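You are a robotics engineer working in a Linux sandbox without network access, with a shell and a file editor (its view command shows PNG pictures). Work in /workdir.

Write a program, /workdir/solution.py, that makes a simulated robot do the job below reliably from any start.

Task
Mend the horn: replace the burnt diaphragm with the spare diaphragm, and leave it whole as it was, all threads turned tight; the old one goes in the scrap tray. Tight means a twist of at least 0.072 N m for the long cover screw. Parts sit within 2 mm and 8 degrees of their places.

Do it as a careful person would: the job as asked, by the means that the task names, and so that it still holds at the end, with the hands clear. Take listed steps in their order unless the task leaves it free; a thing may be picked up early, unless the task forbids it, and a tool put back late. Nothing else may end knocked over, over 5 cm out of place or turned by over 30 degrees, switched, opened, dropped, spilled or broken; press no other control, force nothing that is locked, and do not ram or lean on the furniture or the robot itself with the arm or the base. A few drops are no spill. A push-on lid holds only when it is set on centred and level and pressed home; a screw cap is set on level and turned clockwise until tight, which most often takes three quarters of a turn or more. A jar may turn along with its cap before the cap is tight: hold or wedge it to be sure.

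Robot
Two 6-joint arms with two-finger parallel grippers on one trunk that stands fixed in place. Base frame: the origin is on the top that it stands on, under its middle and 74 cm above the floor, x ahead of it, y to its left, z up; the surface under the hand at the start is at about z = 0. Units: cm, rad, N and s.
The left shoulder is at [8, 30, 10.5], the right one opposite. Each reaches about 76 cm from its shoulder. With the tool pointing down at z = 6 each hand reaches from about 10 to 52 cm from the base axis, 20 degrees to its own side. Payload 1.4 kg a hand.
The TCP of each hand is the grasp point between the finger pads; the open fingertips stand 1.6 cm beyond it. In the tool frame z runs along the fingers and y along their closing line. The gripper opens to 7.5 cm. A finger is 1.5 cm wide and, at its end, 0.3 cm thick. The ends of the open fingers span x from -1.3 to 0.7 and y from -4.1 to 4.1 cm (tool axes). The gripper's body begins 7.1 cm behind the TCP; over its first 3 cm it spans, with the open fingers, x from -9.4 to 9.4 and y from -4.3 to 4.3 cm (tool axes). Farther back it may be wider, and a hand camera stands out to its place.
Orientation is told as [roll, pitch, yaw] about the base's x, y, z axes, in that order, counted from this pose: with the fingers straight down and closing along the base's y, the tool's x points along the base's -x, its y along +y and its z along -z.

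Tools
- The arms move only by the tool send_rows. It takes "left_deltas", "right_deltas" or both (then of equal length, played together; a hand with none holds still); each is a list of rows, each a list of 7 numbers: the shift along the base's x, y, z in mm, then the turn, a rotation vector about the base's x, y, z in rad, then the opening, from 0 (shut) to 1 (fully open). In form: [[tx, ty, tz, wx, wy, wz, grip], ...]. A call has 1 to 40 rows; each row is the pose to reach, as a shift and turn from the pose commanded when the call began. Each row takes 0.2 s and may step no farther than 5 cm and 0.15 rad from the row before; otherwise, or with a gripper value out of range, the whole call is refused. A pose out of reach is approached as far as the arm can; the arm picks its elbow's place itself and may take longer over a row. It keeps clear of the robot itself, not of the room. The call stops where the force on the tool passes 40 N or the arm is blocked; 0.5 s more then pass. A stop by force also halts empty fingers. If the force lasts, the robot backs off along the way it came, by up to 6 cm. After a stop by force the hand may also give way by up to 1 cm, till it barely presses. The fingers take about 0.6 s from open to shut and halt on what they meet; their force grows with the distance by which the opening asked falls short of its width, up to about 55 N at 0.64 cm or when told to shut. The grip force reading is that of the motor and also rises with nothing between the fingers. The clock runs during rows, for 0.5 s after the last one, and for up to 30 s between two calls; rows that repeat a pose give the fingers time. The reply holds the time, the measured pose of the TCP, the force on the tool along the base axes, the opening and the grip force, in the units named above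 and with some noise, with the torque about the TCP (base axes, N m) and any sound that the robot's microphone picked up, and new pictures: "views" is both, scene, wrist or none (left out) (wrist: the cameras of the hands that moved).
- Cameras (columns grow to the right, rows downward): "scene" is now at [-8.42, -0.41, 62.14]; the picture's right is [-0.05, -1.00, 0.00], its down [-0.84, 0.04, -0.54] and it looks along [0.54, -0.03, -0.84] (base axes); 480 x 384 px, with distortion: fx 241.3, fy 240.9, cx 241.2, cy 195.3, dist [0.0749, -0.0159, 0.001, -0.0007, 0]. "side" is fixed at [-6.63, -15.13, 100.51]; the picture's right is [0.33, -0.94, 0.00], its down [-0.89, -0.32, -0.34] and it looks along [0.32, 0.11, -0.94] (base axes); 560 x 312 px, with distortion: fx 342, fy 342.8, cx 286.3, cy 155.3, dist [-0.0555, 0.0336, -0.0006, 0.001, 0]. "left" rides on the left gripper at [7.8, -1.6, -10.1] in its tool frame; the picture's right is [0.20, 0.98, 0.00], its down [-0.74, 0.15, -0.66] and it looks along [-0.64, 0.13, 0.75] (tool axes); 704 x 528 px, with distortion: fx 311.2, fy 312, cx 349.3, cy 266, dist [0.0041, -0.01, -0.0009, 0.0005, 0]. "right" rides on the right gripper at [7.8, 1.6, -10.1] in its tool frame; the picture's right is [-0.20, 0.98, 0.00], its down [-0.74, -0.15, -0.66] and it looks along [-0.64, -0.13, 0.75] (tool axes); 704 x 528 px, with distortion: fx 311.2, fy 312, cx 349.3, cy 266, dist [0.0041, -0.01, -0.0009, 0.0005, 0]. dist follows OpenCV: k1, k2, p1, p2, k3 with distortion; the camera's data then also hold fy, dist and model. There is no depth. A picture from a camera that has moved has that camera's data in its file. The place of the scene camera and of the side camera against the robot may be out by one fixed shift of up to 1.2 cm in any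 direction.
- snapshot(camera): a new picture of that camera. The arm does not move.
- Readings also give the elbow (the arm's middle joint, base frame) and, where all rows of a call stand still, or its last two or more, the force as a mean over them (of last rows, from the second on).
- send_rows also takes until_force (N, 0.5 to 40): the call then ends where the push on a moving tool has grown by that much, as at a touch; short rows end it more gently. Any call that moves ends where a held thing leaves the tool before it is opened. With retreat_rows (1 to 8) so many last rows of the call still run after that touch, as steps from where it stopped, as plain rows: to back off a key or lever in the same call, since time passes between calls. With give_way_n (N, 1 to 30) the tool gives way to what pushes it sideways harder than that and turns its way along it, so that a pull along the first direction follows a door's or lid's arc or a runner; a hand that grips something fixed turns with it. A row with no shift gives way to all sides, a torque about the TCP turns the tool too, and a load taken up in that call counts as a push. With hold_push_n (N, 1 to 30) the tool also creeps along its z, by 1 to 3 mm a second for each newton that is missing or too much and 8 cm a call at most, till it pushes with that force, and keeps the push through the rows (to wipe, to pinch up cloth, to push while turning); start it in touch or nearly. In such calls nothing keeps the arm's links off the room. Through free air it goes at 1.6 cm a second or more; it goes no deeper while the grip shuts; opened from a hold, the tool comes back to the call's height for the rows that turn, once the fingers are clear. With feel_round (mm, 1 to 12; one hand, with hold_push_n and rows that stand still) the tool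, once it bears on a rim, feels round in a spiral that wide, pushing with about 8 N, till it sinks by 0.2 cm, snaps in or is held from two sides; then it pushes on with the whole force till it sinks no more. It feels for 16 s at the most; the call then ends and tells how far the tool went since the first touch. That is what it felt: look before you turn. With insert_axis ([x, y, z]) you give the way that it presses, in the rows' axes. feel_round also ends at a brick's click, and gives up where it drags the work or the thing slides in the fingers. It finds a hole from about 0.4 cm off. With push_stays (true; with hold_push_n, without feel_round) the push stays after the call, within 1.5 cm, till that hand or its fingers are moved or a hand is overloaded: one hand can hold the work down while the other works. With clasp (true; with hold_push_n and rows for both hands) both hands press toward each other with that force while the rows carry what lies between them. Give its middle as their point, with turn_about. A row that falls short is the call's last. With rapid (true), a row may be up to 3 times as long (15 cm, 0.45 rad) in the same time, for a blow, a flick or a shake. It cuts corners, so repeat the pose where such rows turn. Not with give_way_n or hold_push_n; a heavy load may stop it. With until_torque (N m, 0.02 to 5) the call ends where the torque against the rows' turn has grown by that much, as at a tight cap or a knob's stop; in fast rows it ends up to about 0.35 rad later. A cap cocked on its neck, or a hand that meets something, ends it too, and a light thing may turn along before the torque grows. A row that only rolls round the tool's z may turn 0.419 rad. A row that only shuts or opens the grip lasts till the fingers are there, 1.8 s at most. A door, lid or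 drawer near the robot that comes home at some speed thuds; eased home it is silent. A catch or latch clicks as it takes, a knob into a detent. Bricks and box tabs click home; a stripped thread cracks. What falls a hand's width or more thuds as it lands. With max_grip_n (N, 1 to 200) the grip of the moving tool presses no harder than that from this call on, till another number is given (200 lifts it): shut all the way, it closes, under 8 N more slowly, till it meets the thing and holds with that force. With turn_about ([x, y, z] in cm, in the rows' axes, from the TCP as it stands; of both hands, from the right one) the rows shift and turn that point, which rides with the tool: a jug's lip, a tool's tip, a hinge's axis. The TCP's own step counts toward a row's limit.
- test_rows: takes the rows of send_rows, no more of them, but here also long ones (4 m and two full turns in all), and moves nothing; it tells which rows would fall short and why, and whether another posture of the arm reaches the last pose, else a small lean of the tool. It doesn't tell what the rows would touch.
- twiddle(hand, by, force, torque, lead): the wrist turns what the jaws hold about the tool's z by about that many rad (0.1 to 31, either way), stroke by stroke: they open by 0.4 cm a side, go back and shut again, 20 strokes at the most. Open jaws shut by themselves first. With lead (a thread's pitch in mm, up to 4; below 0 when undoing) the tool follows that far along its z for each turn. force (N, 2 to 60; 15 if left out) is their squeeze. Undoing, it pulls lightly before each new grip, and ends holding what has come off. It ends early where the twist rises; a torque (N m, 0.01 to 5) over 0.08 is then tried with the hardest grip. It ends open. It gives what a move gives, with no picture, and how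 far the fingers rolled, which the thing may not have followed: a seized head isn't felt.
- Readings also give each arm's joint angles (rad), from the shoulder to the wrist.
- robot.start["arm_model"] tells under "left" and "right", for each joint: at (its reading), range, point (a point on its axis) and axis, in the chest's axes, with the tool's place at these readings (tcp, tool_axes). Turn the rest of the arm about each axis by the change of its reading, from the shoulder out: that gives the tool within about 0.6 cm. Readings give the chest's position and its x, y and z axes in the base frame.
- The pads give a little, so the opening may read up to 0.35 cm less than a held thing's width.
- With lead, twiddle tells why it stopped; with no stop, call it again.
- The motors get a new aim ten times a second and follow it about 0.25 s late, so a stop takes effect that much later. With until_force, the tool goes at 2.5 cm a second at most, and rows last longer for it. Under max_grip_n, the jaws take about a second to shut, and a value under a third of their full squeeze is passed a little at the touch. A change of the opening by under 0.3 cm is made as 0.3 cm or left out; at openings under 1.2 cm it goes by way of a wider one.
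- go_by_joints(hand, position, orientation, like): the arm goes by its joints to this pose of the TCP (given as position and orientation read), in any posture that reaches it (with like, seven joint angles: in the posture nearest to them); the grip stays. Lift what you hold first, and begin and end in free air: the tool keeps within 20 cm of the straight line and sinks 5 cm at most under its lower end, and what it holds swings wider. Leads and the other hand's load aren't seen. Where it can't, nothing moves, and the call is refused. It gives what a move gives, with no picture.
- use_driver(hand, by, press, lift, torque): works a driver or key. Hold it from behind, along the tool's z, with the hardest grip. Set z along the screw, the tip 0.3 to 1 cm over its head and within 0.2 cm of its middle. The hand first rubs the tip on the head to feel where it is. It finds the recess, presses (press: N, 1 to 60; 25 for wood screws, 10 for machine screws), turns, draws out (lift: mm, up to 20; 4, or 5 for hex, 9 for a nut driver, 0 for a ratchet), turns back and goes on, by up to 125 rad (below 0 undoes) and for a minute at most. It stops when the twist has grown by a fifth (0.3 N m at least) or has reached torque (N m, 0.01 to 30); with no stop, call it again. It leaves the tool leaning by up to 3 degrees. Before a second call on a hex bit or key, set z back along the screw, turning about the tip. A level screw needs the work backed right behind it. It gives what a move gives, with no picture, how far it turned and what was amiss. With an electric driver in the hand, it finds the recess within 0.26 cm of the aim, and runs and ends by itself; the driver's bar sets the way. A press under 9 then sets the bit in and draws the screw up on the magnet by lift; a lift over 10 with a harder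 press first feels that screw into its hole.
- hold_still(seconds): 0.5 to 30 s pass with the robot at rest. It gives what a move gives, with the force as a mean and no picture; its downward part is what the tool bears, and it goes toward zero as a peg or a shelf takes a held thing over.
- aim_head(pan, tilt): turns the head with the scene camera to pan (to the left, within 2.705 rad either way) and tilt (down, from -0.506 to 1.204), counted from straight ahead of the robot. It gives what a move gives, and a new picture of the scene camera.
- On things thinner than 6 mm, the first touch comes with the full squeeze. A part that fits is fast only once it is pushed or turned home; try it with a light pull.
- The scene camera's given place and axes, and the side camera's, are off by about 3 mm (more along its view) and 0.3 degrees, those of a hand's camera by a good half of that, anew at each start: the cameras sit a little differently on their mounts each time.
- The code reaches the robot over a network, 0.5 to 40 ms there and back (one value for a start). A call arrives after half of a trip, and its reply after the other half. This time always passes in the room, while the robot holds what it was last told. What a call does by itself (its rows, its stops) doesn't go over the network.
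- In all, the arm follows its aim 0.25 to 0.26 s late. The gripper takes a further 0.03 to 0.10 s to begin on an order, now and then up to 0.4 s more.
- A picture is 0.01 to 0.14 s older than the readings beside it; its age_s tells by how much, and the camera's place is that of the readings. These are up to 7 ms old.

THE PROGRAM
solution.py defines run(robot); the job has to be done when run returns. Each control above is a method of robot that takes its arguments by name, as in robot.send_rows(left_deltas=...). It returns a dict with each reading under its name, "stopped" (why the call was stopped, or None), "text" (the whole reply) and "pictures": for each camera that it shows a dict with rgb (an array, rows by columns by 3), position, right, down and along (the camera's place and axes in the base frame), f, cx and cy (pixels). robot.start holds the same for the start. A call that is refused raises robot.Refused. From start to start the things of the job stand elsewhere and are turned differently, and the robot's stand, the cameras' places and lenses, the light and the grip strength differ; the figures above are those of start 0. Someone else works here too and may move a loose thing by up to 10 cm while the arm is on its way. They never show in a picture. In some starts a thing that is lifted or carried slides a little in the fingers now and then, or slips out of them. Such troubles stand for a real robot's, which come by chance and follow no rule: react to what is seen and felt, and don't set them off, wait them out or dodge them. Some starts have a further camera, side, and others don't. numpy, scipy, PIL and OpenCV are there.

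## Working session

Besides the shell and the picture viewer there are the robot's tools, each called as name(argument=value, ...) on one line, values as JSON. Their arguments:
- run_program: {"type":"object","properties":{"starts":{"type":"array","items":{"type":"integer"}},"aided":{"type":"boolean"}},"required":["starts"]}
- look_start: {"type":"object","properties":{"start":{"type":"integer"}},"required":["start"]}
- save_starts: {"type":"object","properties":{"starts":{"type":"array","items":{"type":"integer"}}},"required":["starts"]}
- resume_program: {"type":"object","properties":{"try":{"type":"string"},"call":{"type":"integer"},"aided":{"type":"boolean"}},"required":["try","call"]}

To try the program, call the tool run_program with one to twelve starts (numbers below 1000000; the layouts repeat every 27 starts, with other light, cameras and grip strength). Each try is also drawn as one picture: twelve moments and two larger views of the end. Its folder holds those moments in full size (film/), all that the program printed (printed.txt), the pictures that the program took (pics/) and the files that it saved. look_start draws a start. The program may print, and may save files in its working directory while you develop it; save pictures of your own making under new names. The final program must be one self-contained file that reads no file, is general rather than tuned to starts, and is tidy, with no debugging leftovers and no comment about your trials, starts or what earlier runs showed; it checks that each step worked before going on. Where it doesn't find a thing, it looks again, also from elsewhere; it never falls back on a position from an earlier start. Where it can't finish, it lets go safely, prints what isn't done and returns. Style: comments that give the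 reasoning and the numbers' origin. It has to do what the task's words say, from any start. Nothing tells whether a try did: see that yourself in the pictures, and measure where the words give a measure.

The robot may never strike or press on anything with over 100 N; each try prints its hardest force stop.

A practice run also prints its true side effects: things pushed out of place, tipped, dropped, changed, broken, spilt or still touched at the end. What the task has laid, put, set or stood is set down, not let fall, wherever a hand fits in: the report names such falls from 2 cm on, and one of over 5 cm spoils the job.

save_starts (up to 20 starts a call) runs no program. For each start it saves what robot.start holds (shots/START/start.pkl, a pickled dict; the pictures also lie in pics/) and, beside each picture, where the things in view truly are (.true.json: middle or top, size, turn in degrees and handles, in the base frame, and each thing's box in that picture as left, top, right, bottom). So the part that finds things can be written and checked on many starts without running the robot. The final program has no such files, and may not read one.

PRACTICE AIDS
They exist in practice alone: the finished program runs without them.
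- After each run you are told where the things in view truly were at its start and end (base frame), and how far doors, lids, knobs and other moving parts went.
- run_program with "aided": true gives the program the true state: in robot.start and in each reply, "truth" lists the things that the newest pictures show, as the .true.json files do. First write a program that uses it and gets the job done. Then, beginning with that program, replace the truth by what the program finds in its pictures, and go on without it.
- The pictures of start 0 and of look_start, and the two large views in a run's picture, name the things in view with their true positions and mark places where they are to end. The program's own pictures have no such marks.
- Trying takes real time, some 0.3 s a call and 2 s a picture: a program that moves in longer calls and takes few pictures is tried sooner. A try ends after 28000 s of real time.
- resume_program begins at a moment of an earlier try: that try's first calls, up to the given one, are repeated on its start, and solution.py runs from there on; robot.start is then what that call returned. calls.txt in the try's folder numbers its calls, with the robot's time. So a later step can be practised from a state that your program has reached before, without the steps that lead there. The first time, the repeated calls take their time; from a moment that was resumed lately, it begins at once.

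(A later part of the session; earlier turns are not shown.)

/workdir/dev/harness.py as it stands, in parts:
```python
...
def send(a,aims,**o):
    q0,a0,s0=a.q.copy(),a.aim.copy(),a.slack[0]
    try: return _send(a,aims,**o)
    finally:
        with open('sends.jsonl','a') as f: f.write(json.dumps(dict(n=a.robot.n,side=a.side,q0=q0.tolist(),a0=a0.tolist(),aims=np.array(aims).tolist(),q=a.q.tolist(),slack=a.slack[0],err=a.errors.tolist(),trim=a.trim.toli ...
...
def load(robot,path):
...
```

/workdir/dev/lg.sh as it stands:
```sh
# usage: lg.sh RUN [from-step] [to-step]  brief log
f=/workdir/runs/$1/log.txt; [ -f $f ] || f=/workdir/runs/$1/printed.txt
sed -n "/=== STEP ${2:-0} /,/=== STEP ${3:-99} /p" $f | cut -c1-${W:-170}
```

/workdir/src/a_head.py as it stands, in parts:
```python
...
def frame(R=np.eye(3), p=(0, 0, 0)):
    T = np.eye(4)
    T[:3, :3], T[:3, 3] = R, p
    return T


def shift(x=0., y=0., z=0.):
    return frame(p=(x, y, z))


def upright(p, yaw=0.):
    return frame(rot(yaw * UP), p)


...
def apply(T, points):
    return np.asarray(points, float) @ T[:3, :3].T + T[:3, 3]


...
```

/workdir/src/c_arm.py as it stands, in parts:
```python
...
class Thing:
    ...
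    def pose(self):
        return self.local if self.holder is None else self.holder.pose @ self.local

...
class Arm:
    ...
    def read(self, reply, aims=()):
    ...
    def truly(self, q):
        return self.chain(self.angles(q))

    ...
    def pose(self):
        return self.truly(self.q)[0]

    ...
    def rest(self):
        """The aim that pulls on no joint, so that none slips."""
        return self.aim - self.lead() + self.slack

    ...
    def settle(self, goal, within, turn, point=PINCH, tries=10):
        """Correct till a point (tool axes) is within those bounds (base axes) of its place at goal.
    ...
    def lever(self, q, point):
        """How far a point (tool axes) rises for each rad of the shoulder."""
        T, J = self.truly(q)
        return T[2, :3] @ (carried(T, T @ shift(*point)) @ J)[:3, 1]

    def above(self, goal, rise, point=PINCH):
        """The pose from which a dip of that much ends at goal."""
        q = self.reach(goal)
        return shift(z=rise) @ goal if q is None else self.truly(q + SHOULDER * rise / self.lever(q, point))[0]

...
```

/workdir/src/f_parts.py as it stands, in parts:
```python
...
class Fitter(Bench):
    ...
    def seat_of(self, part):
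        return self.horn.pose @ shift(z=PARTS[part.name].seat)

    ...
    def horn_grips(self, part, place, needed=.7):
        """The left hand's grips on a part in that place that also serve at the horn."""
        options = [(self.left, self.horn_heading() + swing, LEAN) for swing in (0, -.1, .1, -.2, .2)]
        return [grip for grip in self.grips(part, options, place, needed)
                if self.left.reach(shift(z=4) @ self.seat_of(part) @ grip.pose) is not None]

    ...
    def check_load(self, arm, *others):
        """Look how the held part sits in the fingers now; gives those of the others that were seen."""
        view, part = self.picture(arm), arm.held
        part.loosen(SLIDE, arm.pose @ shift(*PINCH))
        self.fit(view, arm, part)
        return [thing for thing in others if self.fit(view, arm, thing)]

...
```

```bash
cd /workdir && W=190 bash dev/lg.sh 046_start15 9 10; cat dev/raw.py; cat dev/exp_cov.py
```

```text
=== STEP 9 put on the cover call 318 t 565.2 real 698
> inspect(cover, left) #318 t565
 .  320 l cover 0.84/185 step [-0.6  2.7 -2.7  0.4  0.3  0.2] sd [1.2 1.2 0.7 0.2 0.2 0.3] ERR [ 3.7 -3.2 -0.2] mm yaw -1 tilt 0
> install(cover) #320 t570
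 > pick(cover, left h-0.91 t0.60) #320 t570
  = left.grip(5.40) None at [34.   10.73  9.57] w 5.40 F [-2.7, 0.5, -1.2] calls 1
  .  323 l cover 0.84/152 step [ 0.  -1.1  0.8 -0.  -0.  -0. ] sd [1.  1.2 1.4 0.3 0.2 0.2] ERR [ 3.7 -3.2 -0.2] mm yaw -1 tilt 0
  .  325 l cover 0.90/197 step [-0.4 -0.  -0.1  0.1  0.1 -0. ] sd [0.3 0.3 0.5 0.2 0.2 0.2] ERR [ 3.6 -3.3 -0.2] mm yaw -1 tilt 0
  .  327 l cover 0.90/175 step [ 0.1  0.3 -0.3  0.   0.1  0. ] sd [0.3 0.3 0.4 0.2 0.2 0.1] ERR [ 3.7 -3.3 -0.2] mm yaw -1 tilt 0
  = left.settle([33.5  11.11  4.42], (0.15,0.15,0.10), 0.03) True at [33.47 11.13  4.4 ] w 5.40 F [-0.9, 0.3, 1.9] calls 0
  = left.grip(0) None at [33.51 11.04  4.46] w 3.92 F [-0.3, -0.2, 0.6] calls 2
  = left.dip(1.60) 0.04 at [33.63 10.93  5.9 ] w 3.92 F [0.4, 0.3, -1.7] calls 3
  = left.dip(3) 0.02 at [33.89 10.76  8.86] w 3.92 F [-0.1, -0.2, -2.1] calls 3
  .  336 l cover 0.96/172 step [-0.  -0.5  0.4 -0.3  0.1 -0.2] sd [1.5 1.7 1.3 1.8 1.6 1.8] ERR [ 3.3 -4.3  0.6] mm yaw 0 tilt 8
 < pick True
 > seat(cover) #336 t592
  .  338 l cover 0.90/162 step [-0.   0.2  0.1  0.2 -0.1  0.2] sd [1.1 1.3 1.2 1.4 1.2 0.6] ERR [ 1.3 -4.1  1.9] mm yaw 0 tilt 7
  .  338 l horn 1.00/58 step [ 1.3 -0.8  1.9 -0.3 -0.2  0.1] sd [1.6 1.7 1.9 0.3 0.2 0.2] ERR [-0.7 -3.8 -0.3] mm yaw -1 tilt 0
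  .  340 l cover 0.92/151 step [-0.1  0.1  0.   0.1  0.1  0.1] sd [1.1 1.3 1.2 1.4 1.2 0.6] ERR [-1.2 -5.  -0.6] mm yaw -0 tilt 3
  .  340 l horn 0.95/97 step [-0.9 -0.7 -0.1 -0.1  0.  -0.1] sd [0.6 0.5 0.6 0.1 0.1 0.2] ERR [-0.8 -3.8 -0.3] mm yaw -1 tilt 0
  .  342 l cover 0.90/128 step [ 0.  0.  0.  0. -0. -0.] sd [1.1 1.3 1.2 1.4 1.2 0.6] ERR [-0.6 -4.7 -0.6] mm yaw -1 tilt 2
  .  342 l horn 0.99/105 step [-0.9 -0.7  0.1 -0.1 -0.  -0.1] sd [0.4 0.4 0.4 0.1 0.1 0.1] ERR [-0.8 -3.9 -0.3] mm yaw -1 tilt 0
  = left.settle([32.3  -4.84 13.39], (0.06,0.06,0.15), 0.01, [2.01 0.04 4.  ]) True at [32.31 -4.8  13.37] w 3.92 F [-0.7, 2.4, -2.3] calls 2
  .  345 l horn 0.95/106 step [-0.2 -0.1  0.1 -0.1  0.  -0. ] sd [0.3 0.3 0.3 0.1 0.1 0.1] ERR [-0.8 -3.9 -0.3] mm yaw -1 tilt 0
  .  345 l cover 0.90/130 step [-0. -0. -0.  0.  0. -0.] sd [0.3 0.3 0.3 0.2 0.2 0.2] ERR [-0.1 -4.5 -0.5] mm yaw -1 tilt 2
  = left.dip(-1.20, [2.01 0.04 4.  ]) 0.13 at [32.42 -4.89 12.3 ] w 3.90 F [-1.0, -0.1, -0.7] calls 2
  .  348 l cover 0.90/126 step [-0.6  0.5 -0.1  1.3  1.4  0.1] sd [1.1 1.3 1.2 1.4 1.2 0.6] ERR [ 0.6 -4.  -1.4] mm yaw -1 tilt 2
  .  348 l horn 0.98/129 step [ 0.   0.4 -0.5 -0.   0.   0. ] sd [0.3 0.3 0.4 0.1 0.1 0.1] ERR [-0.8 -3.8 -0.3] mm yaw -1 tilt 0
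  = left.grip(5.40) None at [32.47 -4.94 12.46] w 5.41 F [-1.0, 0.6, -0.8] calls 1
  = left.dip(3) -0.19 at [32.39 -4.72 15.63] w 5.41 F [1.0, -0.9, -0.8] calls 3
  .  353 l horn 0.98/59 step [ 1.   0.   1.4 -0.2 -0.1  0. ] sd [0.4 0.4 0.7 0.1 0.1 0.1] ERR [-0.9 -3.8 -0.3] mm yaw -1 tilt 0
  .  353 l cover 0.87/155 step [ 1.2 -0.8 -0.   1.1  0.8 -0.2] sd [1.5 1.5 1.5 1.7 1.7 1.7] ERR [ 0.1 -4.  -0.8] mm yaw -1 tilt 1
  = left.grip(7.50) None at [32.4  -4.81 15.51] w 7.50 F [-0.6, 0.7, -0.6] calls 1
 < seat True
< install True
=== STEP 10 set the driver to drive in call 354 t 618.2 real 796
from harness import *
# raw.py RUN x0 y0 x1 y1 fitname... : crops of raw pictures
run=glob.glob('/workdir/runs/%s*'%sys.argv[1])[0]; x0,y0,x1,y1=map(int,sys.argv[2:6]); ims=[]
for p in sys.argv[6:]:
    f=sorted(glob.glob(f'{run}/fits/{p}*.pkl'))[0]; d=pickle.load(open(f,'rb'))
    g=sorted((x for x in glob.glob(run+'/pics/*.png') if not os.path.basename(x).startswith('000')),key=lambda x:int(os.path.basename(x).split('_')[0]))[d['pic']['k']]
    ims.append(cv2.imread(g)[y0:y1,x0:x1])
c=min(len(ims),3); sheet(ims,'/workdir/v/a.png',c,1600//max(c,2),sys.argv[6:])
from harness import *
def tr(L):
    T=L.get('truth') or []; C=[t for t in T if 'blue' in t['name']]; S=[t for t in T if t['name']=='long cover screw']
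    return ('cover %s t%s y%.0f | '%(C[0]['centre'],C[0].get('tilt'),C[0]['yaw']) if C else '')+' '.join('%s t%s y%.0f'%(t['centre'],t.get('tilt'),t['yaw']) for t in S)
def setup(robot,run,state,n):
    job=load(robot,f'/workdir/runs/{run}/{state}'); D={d['n']:d for d in map(json.loads,open(f'/workdir/runs/{run}/sends.jsonl'))}; d=D[n]
    a=job.left; a.q=np.array(d['q']); a.aim=np.array(d['aims'][-1]); a.trim=np.array(d['trim']); a.slack[0]=d['slack']; a.opening=0; job.robot.n=n; a.errors=np.array(d['err'])
    a.forces['weight']=(np.array([2.01,.06,4.]),.9*UP)
    return job,a,D
P=np.array([2.01,.06,4.])
def look(job,tag): job.left.send([job.left.aim],views='wrist'); print(tag,apply(job.left.pose,P),tr(job.robot.last))
def quiet(f,*a,**k):
    with contextlib.redirect_stdout(None): return f(*a,**k)
def plunge(a,d,rows=1):
    aim=a.rest()+SHOULDER*(np.sign(d)*a.PLAY[1]+d/abs(a.lever(a.q,P)))
    a.send(list(np.linspace(a.aim,aim,rows+1)[1:])+[aim])
def run(robot):
    job,a,D=setup(robot,'038_start5','s9.pkl',380)
    T0=shift(0,.12,.1)@a.pose
    for off in ((.2,0),(-.2,0),(0,.2),(0,-.2),(.3,0),(0,.3)):
        quiet(a.settle,shift(*off)@T0,(.05,.05,.15),.012,P,5); look(job,off)
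        plunge(a,1.2); look(job,'   down')
        plunge(a,-1.8); look(job,'   up')
```

```bash
cd /workdir/dev && python raw.py 046_start15 160 60 560 360 338 342 345 348 353 377
```

```text
(no output)
```

View /workdir/v/a.png

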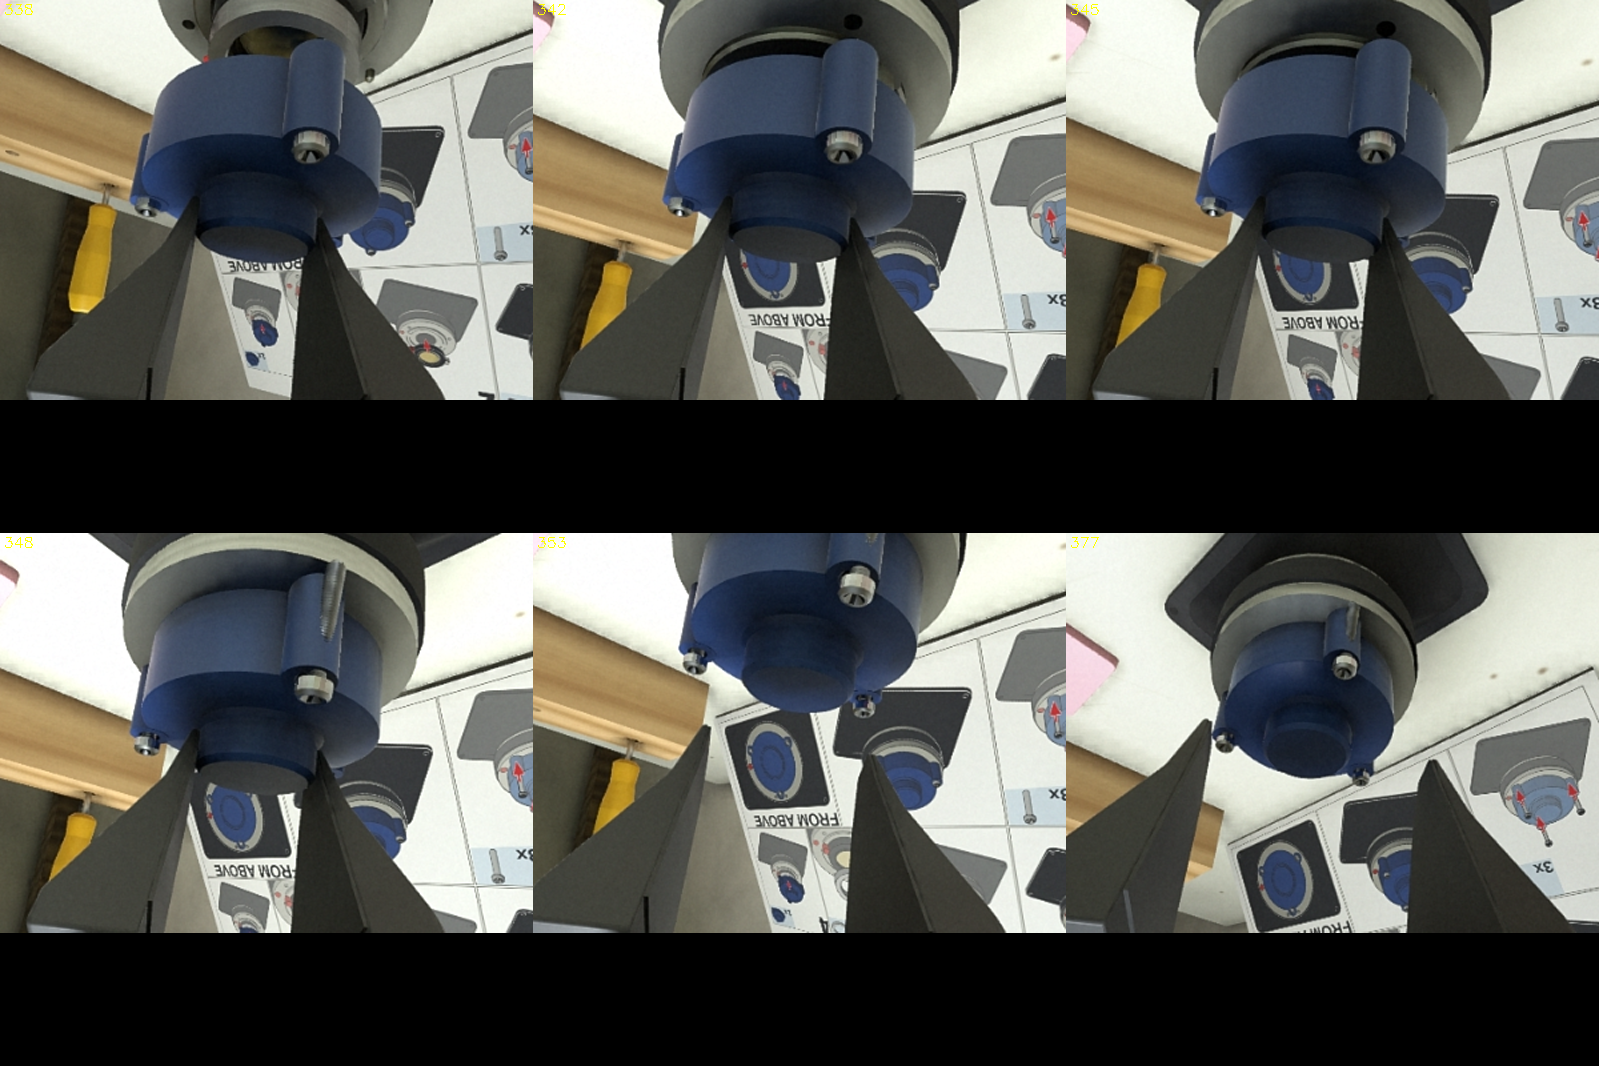

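```bash
cd /workdir/runs && ls -d 039* 04[0-4]*; for r in 039* 040* 041* 042* 043*; do echo "--- $r"; head -c 3500 $r/printed.txt | cut -c1-200; done
```

```text
039_start5
040_start5
041_start5
042_start5
043_start5
044_start10
--- 039_start5
cover [38.2, -10.0, 10.9] t1 y-90 | [35.8, -6.6, 10.0] t1 [35.8, -13.7, 10.1] t1
[[ 0.    0.   -0.01  0.    0.    0.  ]
 [ 0.    0.01 -0.01  0.    0.    0.  ]
 [ 0.    0.01 -0.01  0.    0.    0.  ]]
0 [ 881.  547. 1174.  821. 1525.  -42.] cover [38.2, -10.0, 10.7] t1 y-90 | [35.8, -6.6, 9.8] t1 [35.8, -13.7, 9.9] t1
0.3 [ 881.  547. 1174.  821. 1525.  -41.] cover [38.2, -10.0, 10.7] t1 y-90 | [35.8, -6.6, 9.8] t1 [35.8, -13.7, 9.9] t1
0.5 [ 881.  547. 1174.  822. 1524.  -42.] cover [38.2, -10.0, 10.7] t1 y-90 | [35.8, -6.6, 9.8] t1 [35.8, -13.7, 9.9] t1
0.7 [ 881.  552. 1175.  820. 1525.  -43.] cover [38.2, -10.0, 10.4] t1 y-92 | [41.8, -10.1, 9.6] t6 [35.7, -6.3, 9.6] t1 [35.6, -13.4, 9.6] t1
0.85 [ 881.  552. 1175.  820. 1525.  -44.] cover [38.2, -10.0, 10.4] t1 y-92 | [41.8, -10.1, 9.6] t6 [35.7, -6.3, 9.6] t1 [35.6, -13.4, 9.6] t1
1 [ 881.  552. 1175.  820. 1525.  -44.] cover [38.1, -10.0, 10.4] t1 y-92 | [41.8, -10.1, 9.5] t6 [35.7, -6.3, 9.6] t1 [35.6, -13.4, 9.6] t1
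1.3 [ 881.  555. 1175.  821. 1529.  -44.] cover [38.2, -9.9, 10.2] t1 y-91 | [36.1, -6.3, 9.5] t1 [35.2, -13.3, 9.5] t4
1.6 [ 881.  554. 1176.  820. 1528.  -44.] cover [38.2, -10.0, 10.2] t1 y-91 | [36.1, -6.4, 9.5] t1 [35.2, -13.3, 9.5] t3
2 [ 881.  558. 1171.  822. 1529.  -44.] cover [38.2, -10.0, 10.2] t1 y-91 | [36.1, -6.4, 9.5] t2 [35.3, -13.3, 9.5] t3
--- 040_start5
{'name': 'long cover screw', 'centre': [35.8, -6.6, 10.0], 'size': [0.9, 0.9, 3.4], 'yaw': 21.0, 'tilt': 1, 'foot_top_z': [8.3, 11.7]}
start [38.45 -9.9   8.81] cover [38.2, -10.0, 10.9] t1 y-90 | [35.8, -6.6, 10.0] t1 y21 [35.8, -13.7, 10.1] t1 y67
shifted [38.44 -9.72  8.86] cover [38.2, -9.9, 10.9] t1 y-90 | [35.8, -6.4, 10.0] t1 y21 [35.8, -13.5, 10.1] t1 y67
0 [38.37 -9.75  8.32] cover [38.2, -9.9, 10.3] t2 y-90 | [35.8, -6.5, 9.4] t0 y29 [35.7, -13.5, 9.6] t1 y23
1 [38.45 -9.86  7.88] cover [38.2, -10.0, 9.8] t0 y-89 | [35.7, -6.5, 9.4] t0 y29 [35.8, -13.6, 9.4] t0 y31
2 [38.45 -9.91  7.85] cover [38.3, -10.0, 9.8] t0 y-89 | [35.7, -6.5, 9.4] t0 y29 [35.8, -13.6, 9.4] t0 y31
3 [38.49 -9.88  7.83] cover [38.3, -10.0, 9.8] t0 y-89 | [35.7, -6.5, 9.4] t0 y29 [35.8, -13.6, 9.4] t0 y31
4 [38.46 -9.88  7.84] cover [38.3, -10.0, 9.8] t0 y-89 | [35.7, -6.5, 9.4] t0 y29 [35.8, -13.6, 9.4] t0 y31
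--- 041_start5
start [38.45 -9.9   8.81] cover [38.2, -10.0, 10.9] t1 y-90 | [35.8, -6.6, 10.0] t1 y21 [35.8, -13.7, 10.1] t1 y67
(0, 0) [38.47 -9.73  8.72] cover [38.3, -9.9, 10.7] t1 y-90 | [35.8, -6.4, 9.8] t1 y21 [35.8, -13.5, 9.9] t1 y67
   down [38.38 -9.85  8.12] cover [38.2, -10.0, 10.2] t1 y-90 | [35.8, -6.5, 9.4] t0 y114 [35.6, -13.2, 9.5] t4 y153
(0.1, 0) [38.76 -9.86  9.86] cover [38.5, -10.0, 11.8] t7 y-89 | [36.1, -6.7, 10.5] t7 y115 [36.1, -13.3, 11.2] t5 y154
   down [38.61 -9.67  8.7 ] cover [38.4, -9.9, 10.7] t6 y-89 | [36.3, -6.3, 9.5] t6 y127 [36.0, -13.1, 10.1] t4 y154
(-0.1, 0) [38.28 -9.81  8.58] cover [38.2, -9.9, 10.5] t5 y-89 | [35.8, -13.2, 9.9] t3 y154
   down [38.4  -9.87  8.21] cover [38.3, -10.0, 10.3] t4 y-89 | [35.9, -13.3, 9.6] t3 y154
(0, 0.1) [38.42 -9.67  8.74] cover [38.2, -9.8, 10.7] t5 y-89 | [35.9, -13.1, 10.0] t3 y155
   down [38.37 -9.82  8.13] cover [38.2, -10.0, 10.2] t4 y-89 | [35.8, -13.2, 9.5] t2 y154
(0, -0.1) [38.45 -9.87  8.85] cover [38.3, -10.0, 10.9] t4 y-89 | [35.8, -13.2, 10.2] t3 y154
   down [38.44 -9.87  8.16] cover [38.3, -10.0, 10.2] t3 y-89 | [35.8, -13.2, 9.5] t2 y154
(0.18, 0) [38.65 -9.84  8.9 ] cover [38.5, -10.0, 10.9] t5 y-89 | [36.0, -13.2, 10.2] t3 y154
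   down [38.65 -9.91  8.36] cover [38.4, -10.0, 10.4] t4 y-89 | [36.0, -13.3, 9.7] t3 y154
(-0.18, 0) [38.23 -9.75  8.78] cover [38.1, -9.8, 10.8] t4 y-89 | [35.7, -13.1, 10.1] t2 y154
   down [38.17 -9.72  8.15] cover [38.0, -9.9, 10.2] t3 y-89 | [35.6, -13.1, 9.5] t2 y154
(0, 0.18) [38.39 -9.57  8.84] cover [38.2, -9.7, 10.9] t4 y-89 | [35.8, -13.0, 10.1] t3 y155
   down [38.55 -9.69  8.47] cover [38.3, -9.9, 10.5] t4 y-89 | [35.9, -13.1, 9.8] t3 y155
(0, -0.18) [38.44 -9.97  8.74] cover [38.3, -10.1, 10.7] t4 y-90 | [35.8, -13.3, 10.0] t3 y154
   down [38.42 -9.92  8.17] cover [38.3, -10.1, 10.2] t3 y-90 | [35.8, -13.3, 9.5] t2 y154
end [38.45 -9.92  9.24] cover [38.3, -10.0, 11.2] t4 y-90 | [35.8, -13.3, 10.5] t3 y154
--- 042_start5
start [38.45 -9.9   8.81] cover [38.2, -10.0, 10.9] t1 y-90 | [35.8, -6.6, 10.0] t1 y21 [35.8, -13.7, 10.1] t1 y67
down [38.39 -9.82  7.75] cover [38.2, -10.0, 9.8] t0 y-90 | [35.8, -6.5, 9.4] t0 y24 [35.8, -13.6, 9.4] t0 y70
--- 043_start5
(0.2, 0) [38.68 -9.82  8.83] cover [38.5, -9.9, 10.8] t1 y-90 | [36.0, -6.5, 9.9] t1 y21 [36.0, -13.6, 10.0] t1 y67
   down [38.65 -9.79  7.93] cover [38.3, -10.0, 10.0] t0 y-90 | [35.8, -6.4, 9.4] t0 y22 [35.8, -13.6, 9.4] t0 y32
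   up [38.53 -9.77  8.3 ] cover [38.3, -9.9, 10.2] t0 y-90 | [35.8, -6.4, 9.4] t0 y22 [35.8, -13.5, 9.4] t0 y32
(-0.2, 0) [38.31 -9.84  8.36] cover [38.1, -9.9, 10.2] t1 y-90 | [35.7, -6.4, 9.4] t0 y22 [35.7, -13.5, 9.5] t1 y34
   down [38.35 -9.88  7.93] cover [38.1, -9.9, 10.0] t1 y-90 | [35.7, -6.4, 9.4] t0 y22 [35.7, -13.5, 9.4] t0 y34
   up [38.32 -9.83  8.38] cover [38.1, -9.9, 10.2] t1 y-90 | [35.6, -6.4, 9.4] t0 y23 [35.7, -13.5, 9.5] t1 y34
(0, 0.2) [38.52 -9.38  9.86] cover [38.3, -9.6, 11.7] t7 y-88 | [35.8, -6.3, 10.4] t7 y26 [36.0, -13.3, 11.1] t7 y37
   down [38.38 -9.29  8.96] cover [38.2, -9.5, 11.0] t6 y-88 | [35.7, -6.2, 9.7] t6 y26 [35.9, -13.2, 10.3] t6 y37
   up [38.28 -9.21 10.58] cover [38.0, -9.3, 12.5] t8 y-89 | [35.6, -6.1, 11.1] t8 y26 [35.8, -13.1, 11.8] t8 y37
(0, -0.2) [ 38.55 -10.07   9.08] cover [38.4, -10.2, 11.1] t6 y-89 | [35.9, -6.9, 9.9] t6 y25 [36.1, -14.0, 10.5] t6 y36
   down [ 38.74 -10.15   8.76] cover [38.5, -10.2, 10.7] t2 y-88 | [42.2, -10.2, 10.0] t2 y-10 [35.9, -6.7, 9.8] t2 y26 [36.2, -14.0, 10.0] t2 y37
   up [ 38.79 -10.19  10.12] cover [38.5, -10.2, 12.0] t3 y-88 | [42.2, -10.2, 11.3] t3 y-10 [35.9, -6.8, 10.9] t3 y26 [36.2, -14.0, 11.3] t3 y37
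(0.3, 0) [38.75 -9.78  8.81] cover [38.5, -9.9, 10.8] t1 y-88 | [42.2, -9.9, 10.0] t1 y-10 [35.8, -6.4, 9.9] t1 y26 [36.2, -13.7, 10.0] t1 y37
   down [38.81 -9.81  8.1 ] cover [38.5, -9.9, 10.1] t1 y-88 | [42.2, -9.8, 9.5] t0 y-10 [35.8, -6.5, 9.5] t4 y25 [36.2, -13.6, 9.5] t0 y37
   up [38.85 -9.85  9.41] cover [38.5, -9.9, 11.3] t1 y-88 | [42.2, -9.8, 10.5] t1 y-10 [35.8, -6.5, 10.4] t1 y26 [36.2, -13.6, 10.5] t1 y37
(0, 0.3) [38.46 -9.47  8.79] cover [38.2, -9.6, 10.7] t0 y-88 | [41.9, -9.5, 9.9] t0 y-10 [35.5, -6.2, 9.9] t0 y26 [35.9, -13.3, 9.9] t0 y37
   down [38.54 -9.66  8.1 ] cover [38.3, -9.7, 10.1] t0 y-87 | [42.4, -9.4, 9.5] t7 y-10 [35.6, -6.3, 9.4] t0 y22 [36.1, -13.5, 9.5] t0 y37
   up [38.56 -9.65  8.47] cover [38.3, -9.7, 10.3] t1 y-87 | [42.5, -9.4, 9.8] t12 y-6 [35.6, -6.3, 9.4] t0 y22 [36.1, -13.5, 9.5] t0 y37
```

```bash
cd /workdir/dev && cat > t50.py <<'E'
from harness import *
import re
for run in sys.argv[1:]:
    L=open(f'/workdir/runs/{run}/log.txt').read().split('=== STEP 9')[1].split('\n')
    k=[i for i,l in enumerate(L) if 'left.dip(-' in l][0]; n1=int(L[k+1].split()[1]); n0=int(L[k-1].split()[1])
    job,_=pickle.load(open(f'/workdir/runs/{run}/s10.pkl','rb')); a=job.left
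    D={d['n']:d for d in map(json.loads,open(f'/workdir/runs/{run}/sends.jsonl'))}
    P=np.array([2.01,.04,4.]); z=lambda q: apply(a.truly(np.array(q))[0],P)
    z0=z(D[n0]['q'])
    print(run,L[k].strip()[:50])
    for n in range(n0,n1+1):
        d=D[n]; print('  ',n,'aim',[round((z(q)-z0)[2],2) for q in d['aims']],'got',(z(d['q'])-z0).round(2),'dq',((np.array(d['q'])-D[n0]['q'])*1e3).round(0),'F',d['F'])
E
python t50.py 046_start15 046_start32 046_start23 046_start13 046_start18
```

```text
046_start15 = left.dip(-1.20, [2.01 0.04 4.  ]) 0.13 at [32.42
   345 aim [np.float64(0.51)] got [0. 0. 0.] dq [0. 0. 0. 0. 0. 0.] F [-1.5, 2.6, -2.8]
   346 aim [np.float64(-1.16), np.float64(-1.16)] got [ 0.03  0.01 -0.98] dq [ 0. 23.  1. -3.  1. -0.] F [-1.1, 0.9, -0.8]
   347 aim [np.float64(-1.39), np.float64(-1.39)] got [ 0.05 -0.01 -1.07] dq [ 0. 25.  2. -5.  1. -0.] F [-1.0, -0.1, -0.7]
   348 aim [np.float64(-1.39)] got [ 0.06 -0.02 -1.07] dq [ 0. 26.  1. -5.  1. -0.] F [-0.6, 1.2, -0.8]
046_start32 = left.dip(-1.22, [2.1  0.05 3.98]) 0.23 at [37.92
   354 aim [np.float64(0.22)] got [0. 0. 0.] dq [0. 0. 0. 0. 0. 0.] F [-0.8, 1.5, -1.1]
   355 aim [np.float64(-1.19), np.float64(-1.19)] got [ 0.03  0.04 -0.88] dq [ 0. 19. -1.  0.  2. -1.] F [-1.6, 0.7, 0.7]
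   356 aim [np.float64(-1.55), np.float64(-1.55)] got [ 0.01  0.07 -0.96] dq [ 0. 20. -1.  2.  3. -0.] F [-1.9, 2.4, -1.4]
   357 aim [np.float64(-1.55)] got [ 0.01  0.07 -0.96] dq [ 0. 20. -1.  2.  3. -0.] F [-2.4, 2.0, -0.9]
046_start23 = left.dip(-1.24, [2.26 0.02 4.55]) 0.05 at [32.96
   463 aim [np.float64(1.01)] got [0. 0. 0.] dq [0. 0. 0. 0. 0. 0.] F [0.4, -0.9, -2.5]
   464 aim [np.float64(-1.18), np.float64(-1.18)] got [ 0.02  0.03 -1.19] dq [ 0. 29.  0. -1.  2.  1.] F [-2.1, 3.0, -1.7]
   465 aim [np.float64(-1.23), np.float64(-1.23)] got [ 0.03  0.02 -1.18] dq [ 0. 28.  1. -2.  2.  1.] F [-0.4, 1.2, -0.8]
   466 aim [np.float64(-1.23)] got [ 0.03  0.02 -1.18] dq [ 0. 28.  1. -2.  2.  1.] F [-1.0, 0.9, -1.4]
046_start13 = left.dip(-1.23, [1.91 0.05 4.06]) 0.10 at [31.83
   420 aim [np.float64(0.81)] got [0. 0. 0.] dq [0. 0. 0. 0. 0. 0.] F [-1.8, 1.5, -3.2]
   421 aim [np.float64(-1.17), np.float64(-1.17)] got [-0.02  0.01 -1.13] dq [ 0. 32.  2. -4. -0.  0.] F [-1.1, 1.1, 1.3]
   422 aim [np.float64(-1.29), np.float64(-1.29)] got [-0.    0.02 -1.14] dq [ 0. 33.  1. -3.  1.  0.] F [-3.3, 1.0, -1.3]
   423 aim [np.float64(-1.29)] got [-0.    0.02 -1.14] dq [ 0. 33.  1. -3.  1.  0.] F [-2.6, 2.8, -0.6]
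046_start18 = left.dip(-1.10, [2.01 0.04 4.01]) 0.09 at [32.18
   387 aim [np.float64(1.27)] got [0. 0. 0.] dq [0. 0. 0. 0. 0. 0.] F [0.8, -1.7, -1.2]
   388 aim [np.float64(-0.97), np.float64(-0.97)] got [-0.06  0.07 -1.05] dq [ 0. 23.  3. -2. -0.  1.] F [-0.8, 2.9, -0.7]
   389 aim [np.float64(-1.03), np.float64(-1.03)] got [-0.06  0.04 -1.08] dq [ 0. 24.  3. -3. -1.  0.] F [-1.2, 2.1, -1.4]
   390 aim [np.float64(-1.03)] got [-0.05  0.05 -1.08] dq [ 0. 24.  3. -3. -0.  0.] F [-2.5, 2.3, -2.1]
```

```bash
cd /workdir/dev && cat > exp_c2.py <<'E'
from harness import *
def quiet(f,*a,**k):
    with contextlib.redirect_stdout(None): return f(*a,**k)
def state(job):
    T=job.robot.last.get('truth') or []; C=[t for t in T if 'blue' in t['name']][0]; H=[t for t in T if 'speaker' in t['name']]; S=[t for t in T if t['name']=='long cover screw']
    c=np.array(C['centre']); bad=False; s='c%s t%d y%d|'%(((c-H[0]['centre']-[.44,0,5.6])*10).round().astype(int).tolist() if H else c,C['tilt'],C['yaw']-(H[0]['yaw'] if H else -90))
    for t in S:
        p=rot(-np.radians(C['yaw']+90)*UP)@(t['centre']-c)+[.44,0,0]; k=np.argmin([np.linalg.norm(p[:2]-b) for b in BOLTS]); d=np.linalg.norm(p[:2]-BOLTS[k])
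        s+=' s%d d%.0f z%.1f t%d y%d'%(k,d*10,t['centre'][2],t['tilt'],t['yaw']); bad|=d>.28
    return s.replace(', ',','),bad
def align(job,off=np.eye(4),rise=1.15):
    a,part=job.left,job.cover
    hover=lambda r: a.above(job.seat_of(part)@off@inv(part.local),r,part.local[:3,3])
    job.check_load(a,job.horn); a.go(hover(rise),pace=.8); job.check_load(a,job.horn)
    for _ in range(3):
        a.settle(hover(rise),(.06,.06,.15),.012,part.local[:3,3]); job.see(a,job.horn,part)
        if np.linalg.norm((apply(a.pose,part.local[:3,3])-apply(hover(rise),part.local[:3,3]))[:2])<.09: break
def stroke(job,depths):
    a=job.left; L=abs(a.lever(a.q,job.cover.local[:3,3])); r=a.rest()
    a.send([r+SHOULDER*(np.sign(d)*a.PLAY[1]+d/L) for d in depths])
def pull(job):
    a=job.left
    for d in (2,3,4,5):
        stroke(job,[-d/2,-d,-d])
        if job.cover.pose[2,3]>PLATE+.9: break
    a.send([a.rest()]); return d
def fast(job): stroke(job,[3.5,3.5,1.6,1.6])
def slow(job): job.left.dip(PLATE-job.cover.pose[2,3]-.05,job.cover.local[:3,3])
def creep(job): stroke(job,list(np.linspace(.3,1.7,25)))
def run(robot,run,method,n,off=np.eye(4)):
    job=load(robot,f'/workdir/runs/{run}/s9.pkl'); a=job.left
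    quiet(job.inspect,job.cover,a); quiet(job.pick,job.cover,job.horn_grips(job.cover,job.cover.pose)[0])
    quiet(job.travel,a,a.above(job.seat_of(job.cover)@inv(job.cover.local),5,job.cover.local[:3,3]))
    for k in range(n):
        quiet(align,job,off); s0,b0=state(job)
        if b0: print('bad after pull',s0); return
        quiet(method,job); quiet(job.check_load,a,job.horn); s1,b1=state(job)
        if b1: print(k,s0,'=>',s1,'BAD'); return
        print(k,s0,'=>',s1,'pull',quiet(pull,job))
E
cat > ../solution.py <<'E'
import sys; sys.path.insert(0,'/workdir/dev')
import exp_c2 as e
def run(robot): e.run(robot,'046_start15',e.fast,14)
E
```

```text
(no output)
```

resume_program(try="046_start15", call=318, aided=true)

```text
start 15: the program ran to its end; ended at 656 s after 68 calls; force stops 0; side effects: hn cover is still touched; hn drivers power is still touched; picture: runs/047_start15/film.png
truly, at the start (base frame, cm): spare diaphragm middle [37.9, -20.8, 0.8], turned -3.0 degrees; blue driver cover middle [33.2, -5.0, 9.8], turned -90.0 degrees; scrap top [33.8, 23.0, 0.4], turned -90.0 degrees; cross screwdriver middle [39.9, -33.5, 10.1], turned 7.0 degrees; scrap tray middle [33.8, 23.0, 1.5], turned -90.0 degrees; way bar (green end pushed in: it drives in; red: o middle [31.6, -34.3, 10.9], slid to -0.5 (shut -0.5, open 0.5); tool block middle [35.8, -34.2, 3.5], turned 7.0 degrees; electric cross screwdriver middle [31.9, -34.9, 15.9], turned 12.0 degrees; electric cross screwdriver shaft middle [31.6, -34.7, 5.5], turned to 0.1 degrees (shut 0.0, open 360.0); pink packing pad middle [23.3, -23.0, 0.4], turned -90.0 degrees; speaker horn middle [32.8, -5.0, 4.2], turned -90.0 degrees; leaflet middle [58.5, -14.3, 13.3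], turned -87.0 degrees; spirit bottle middle [18.3, -33.0, 4.1], turned -91.0 degrees; screw block middle [21.8, 11.0, 1.3], turned -90.0 degrees
truly, at the end (base frame, cm): spare diaphragm middle [31.3, -3.0, 8.6], turned -87.0 degrees; blue driver cover middle [31.8, -3.0, 9.9], turned -87.0 degrees; long cover screw middle [29.0, 0.5, 9.4], turned -163.0 degrees; long cover screw middle [29.2, -6.7, 9.5], turned -54.0 degrees; burnt diaphragm middle [34.4, 22.7, 1.2], turned -52.0 degrees; scrap top [34.0, 23.0, 0.4], turned -90.0 degrees; electric cross screwdriver middle [25.4, -32.2, 29.3], turned -8.0 degrees; way bar (green end pushed in: it drives in; red: o middle [25.5, -31.7, 24.2], slid to -0.5 (shut -0.5, open 0.5); speaker horn middle [31.3, -3.0, 4.2], turned -87.0 degrees; electric cross screwdriver shaft middle [25.6, -32.1, 18.9], turned to 14730.7 degrees (shut 0.0, open 360.0); screw block middle [21.8, 11.0, 1.3], turned -90.0 degrees; cross screwdriver middle [39.9, -33.5, 10.1], turned 7.0 degrees; pink packing pad middle [23.3, -23.0, 0.4], turned -90.0 degrees; spirit bottle middle [18.3, -33.0, 4.1], turned -91.0 degrees; tool block middle [35.8, -34.2, 3.5], turned 7.0 degrees; scrap tray middle [34.0, 23.0, 1.5], turned -90.0 degrees
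truly, parts that move: way bar (green end pushed in: it drives in; red: o slides from -5 (shut) to 5 (open) mm: -5 at the start, -5 to -5 on the way, -5 at the end; electric cross screwdriver shaft turns from 0 (shut) to 360 (open) degrees: 0.1 at the start, 0.1 to 14730.7 on the way, 14730.7 at the end
0 c[0,0,12] t2 y0| s1 d1 z10.1 t2 y-160 s2 d1 z10.3 t2 y-25 => c[1,0,0] t0 y0| s1 d1 z9.4 t0 y114 s2 d1 z9.4 t0 y-55 pull 3
1 c[0,1,12] t2 y0| s1 d2 z10.0 t2 y117 s2 d2 z10.3 t2 y-54 => c[0,0,0] t0 y0| s1 d0 z9.4 t0 y117 s2 d1 z9.4 t0 y-54 pull 3
2 c[0,0,11] t2 y-1| s1 d2 z10.0 t2 y116 s2 d2 z10.2 t2 y-54 => c[0,0,1] t1 y0| s1 d1 z9.4 t0 y111 s2 d0 z9.4 t0 y-83 pull 3
3 c[0,1,13] t1 y0| s1 d2 z10.2 t1 y110 s2 d1 z10.3 t1 y-86 => c[1,0,1] t2 y0| s1 d2 z9.4 t0 y-163 s2 d3 z9.5 t2 y-54 BAD
```

```bash
cd /workdir/dev && cat >> exp_c2.py <<'E'
def twist(job):
    a,part=job.left,job.cover; slow(job); job.check_load(a,job.horn); print('    landed',state(job)[0],file=OUT[0])
    for t in (.1,.05,0):
        goal=job.seat_of(part)@upright(-.05*UP,t)@inv(part.local)
        a.go(goal,pace=.5); a.settle(goal,(.08,.08,.15),.015,part.local[:3,3],3); job.check_load(a,job.horn); print('    ',t,state(job)[0],file=OUT[0])
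OUT=[None]
E
sed -i 's/bad|=d>.28/bad|=d>.35/' exp_c2.py
cat > ../solution.py <<'E'
import sys; sys.path.insert(0,'/workdir/dev')
import exp_c2 as e
def run(robot): e.OUT[0]=sys.stdout; e.run(robot,'046_start15',e.twist,8,e.upright(0*e.UP,.17))
E
```

```text
(no output)
```

resume_program(try="046_start15", call=318, aided=true)

```text
start 15: the program ran to its end; ended at 702 s after 105 calls; force stops 0; side effects: hn cover is still touched; hn drivers power is still touched; picture: runs/048_start15/film.png
truly, at the start (base frame, cm): spare diaphragm middle [37.9, -20.8, 0.8], turned -3.0 degrees; blue driver cover middle [33.2, -5.0, 9.8], turned -90.0 degrees; scrap top [33.8, 23.0, 0.4], turned -90.0 degrees; cross screwdriver middle [39.9, -33.5, 10.1], turned 7.0 degrees; scrap tray middle [33.8, 23.0, 1.5], turned -90.0 degrees; way bar (green end pushed in: it drives in; red: o middle [31.6, -34.3, 10.9], slid to -0.5 (shut -0.5, open 0.5); tool block middle [35.8, -34.2, 3.5], turned 7.0 degrees; electric cross screwdriver middle [31.9, -34.9, 15.9], turned 12.0 degrees; electric cross screwdriver shaft middle [31.6, -34.7, 5.5], turned to 0.1 degrees (shut 0.0, open 360.0); pink packing pad middle [23.3, -23.0, 0.4], turned -90.0 degrees; speaker horn middle [32.8, -5.0, 4.2], turned -90.0 degrees; leaflet middle [58.5, -14.3, 13.3], turned -87.0 degrees; spirit bottle middle [18.3, -33.0, 4.1], turned -91.0 degrees; screw block middle [21.8, 11.0, 1.3], turned -90.0 degrees
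truly, at the end (base frame, cm): blue driver cover middle [32.4, -3.7, 9.9], turned -90.0 degrees; long cover screw middle [36.1, -3.6, 9.4], turned -107.0 degrees; long cover screw middle [29.9, -0.4, 9.8], turned 154.0 degrees; long cover screw middle [31.0, -7.9, 9.4], turned 17.0 degrees; burnt diaphragm middle [34.4, 22.7, 1.2], turned -52.0 degrees; scrap top [34.0, 23.0, 0.4], turned -90.0 degrees; electric cross screwdriver middle [25.3, -32.2, 29.3], turned -8.0 degrees; way bar (green end pushed in: it drives in; red: o middle [25.5, -31.7, 24.2], slid to -0.5 (shut -0.5, open 0.5); speaker horn middle [32.0, -3.7, 4.2], turned -89.0 degrees; electric cross screwdriver shaft middle [25.6, -32.1, 18.9], turned to 14730.7 degrees (shut 0.0, open 360.0); screw block middle [21.8, 11.0, 1.3], turned -90.0 degrees; cross screwdriver middle [39.9, -33.5, 10.1], turned 7.0 degrees; pink packing pad middle [23.3, -23.0, 0.4], turned -90.0 degrees; spirit bottle middle [18.3, -33.0, 4.1], turned -91.0 degrees; tool block middle [35.8, -34.2, 3.5], turned 7.0 degrees; scrap tray middle [34.0, 23.0, 1.5], turned -90.0 degrees
truly, parts that move: way bar (green end pushed in: it drives in; red: o slides from -5 (shut) to 5 (open) mm: -5 at the start, -5 to -5 on the way, -5 at the end; electric cross screwdriver shaft turns from 0 (shut) to 360 (open) degrees: 0.1 at the start, 0.1 to 14730.7 on the way, 14730.7 at the end
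    landed c[1,0,5] t1 y10| s1 d0 z9.5 t5 y-150 s2 d2 z9.5 t1 y-13
     0.1 c[3,0,3] t1 y6| s1 d1 z9.5 t6 y-152 s2 d2 z9.5 t0 y-13
     0.05 c[0,-3,3] t5 y4| s0 d1 z9.4 t0 y176 s1 d3 z9.8 t2 y-171 s2 d1 z9.5 t0 y-1
     0 c[1,0,3] t3 y-1| s0 d1 z9.4 t0 y176 s1 d2 z9.6 t3 y-175 s2 d1 z9.4 t0 y28
0 c[0,2,12] t1 y10| s1 d1 z10.1 t1 y-150 s2 d2 z10.2 t1 y-13 => c[1,0,3] t3 y-1| s0 d1 z9.4 t0 y176 s1 d3 z9.6 t3 y-175 s2 d1 z9.4 t0 y28 pull 3
    landed c[2,-1,5] t1 y10| s0 d0 z9.5 t1 y-174 s1 d3 z9.8 t6 y163 s2 d1 z9.5 t1 y38
     0.1 c[1,-3,4] t2 y4| s0 d0 z9.4 t0 y-107 s1 d3 z9.8 t5 y159 s2 d1 z9.5 t0 y35
     0.05 c[0,1,3] t2 y0| s0 d1 z9.4 t0 y-107 s1 d3 z9.7 t5 y154 s2 d1 z9.4 t0 y13
     0 c[1,0,2] t2 y-1| s0 d1 z9.4 t0 y-107 s1 d3 z9.7 t5 y153 s2 d1 z9.4 t0 y13
1 c[0,1,12] t2 y10| s0 d0 z10.3 t2 y-174 s1 d3 z10.2 t10 y164 s2 d1 z10.3 t2 y38 => c[1,0,2] t2 y-1| s0 d1 z9.4 t0 y-107 s1 d3 z9.7 t5 y153 s2 d1 z9.4 t0 y13 pull 3
    landed c[0,-1,4] t2 y10| s0 d1 z9.5 t2 y-89 s1 d4 z9.8 t8 y165 s2 d1 z9.5 t1 y-3
     0.1 c[0,-1,2] t1 y5| s0 d2 z9.4 t0 y-108 s1 d3 z9.8 t6 y159 s2 d1 z9.5 t1 y-5
     0.05 c[0,0,2] t1 y2| s0 d1 z9.4 t0 y-107 s1 d3 z9.8 t6 y157 s2 d11 z9.5 t18 y17
     0 c[0,0,1] t1 y-1| s0 d1 z9.4 t0 y-107 s1 d3 z9.8 t6 y154 s2 d13 z9.4 t21 y17
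2 c[-1,1,11] t2 y10| s0 d1 z10.2 t2 y-89 s1 d3 z10.5 t9 y165 s2 d1 z10.2 t2 y-3 => c[0,0,1] t1 y-1| s0 d1 z9.4 t0 y-107 s1 d3 z9.8 t6 y154 s2 d13 z9.4 t21 y17 BAD
```

```bash
cd /workdir/dev && cat >> exp_c2.py <<'E'
def one(job):
    T=job.robot.last.get('truth') or []; S=[t for t in T if t['name']=='long cover screw']; H=[t for t in T if 'speaker' in t['name']][0]
    R=rot(-np.radians(H['yaw']+90+120)*UP); t=min(S,key=lambda t:np.linalg.norm((R@(np.array(t['centre'])-H['centre']))[:2]-[4.1,0]))
    lug=apply(upright(0*UP,-np.radians(120))@inv(job.horn.pose)@job.cover.pose,[*BOLTS[1],0])-[4.1,0,PLATE]
    return 'lug %s s1 %s z%.1f t%d y%d inhand %s'%((lug*10).round(1),((R@(np.array(t['centre'])-H['centre']))[:2]*10-[41,0]).round(),t['centre'][2],t['tilt'],t['yaw'],(gap(job.ref,job.cover.local)[3:]*57).round(1))
def run1(robot,run,turns):
    job=load(robot,f'/workdir/runs/{run}/s9.pkl'); a=job.left; part=job.cover
    quiet(job.inspect,job.cover,a); quiet(job.pick,job.cover,job.horn_grips(job.cover,job.cover.pose)[0])
    quiet(job.travel,a,a.above(job.seat_of(job.cover)@inv(job.cover.local),5,job.cover.local[:3,3]))
    ax=np.r_[-BOLTS[1][1],BOLTS[1][0],0]/4.1
    for turn in turns:
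        off=upright(0*UP,turn)@shift(*BOLTS[1])@frame(rot(.07*ax))@shift(*-BOLTS[1])
        quiet(align,job,off,.9); job.ref=part.local; print('turn',turn,one(job))
        L=abs(a.lever(a.q,part.local[:3,3])); r=a.rest(); last=a.q
        for d in np.arange(.1,1.5,.06):
            a.send([r+SHOULDER*(a.PLAY[1]+d/L)])
            if abs(a.q-last)[1]*L>.08:
                last=a.q; quiet(job.check_load,a,job.horn); print('   %.2f'%d,one(job))
                if apply(inv(job.horn.pose)@part.pose,[*BOLTS[1],0])[2]<PLATE+.2: break
        quiet(pull,job); quiet(job.check_load,a,job.horn); print('   up',state(job)[0])
        if state(job)[1]: return
E
cat > ../solution.py <<'E'
import sys; sys.path.insert(0,'/workdir/dev')
import exp_c2 as e
def run(robot): e.run1(robot,'046_start15',(.35,.22,.15,.1,-.1,0,0,.05,-.05))
E
```

```text
(no output)
```

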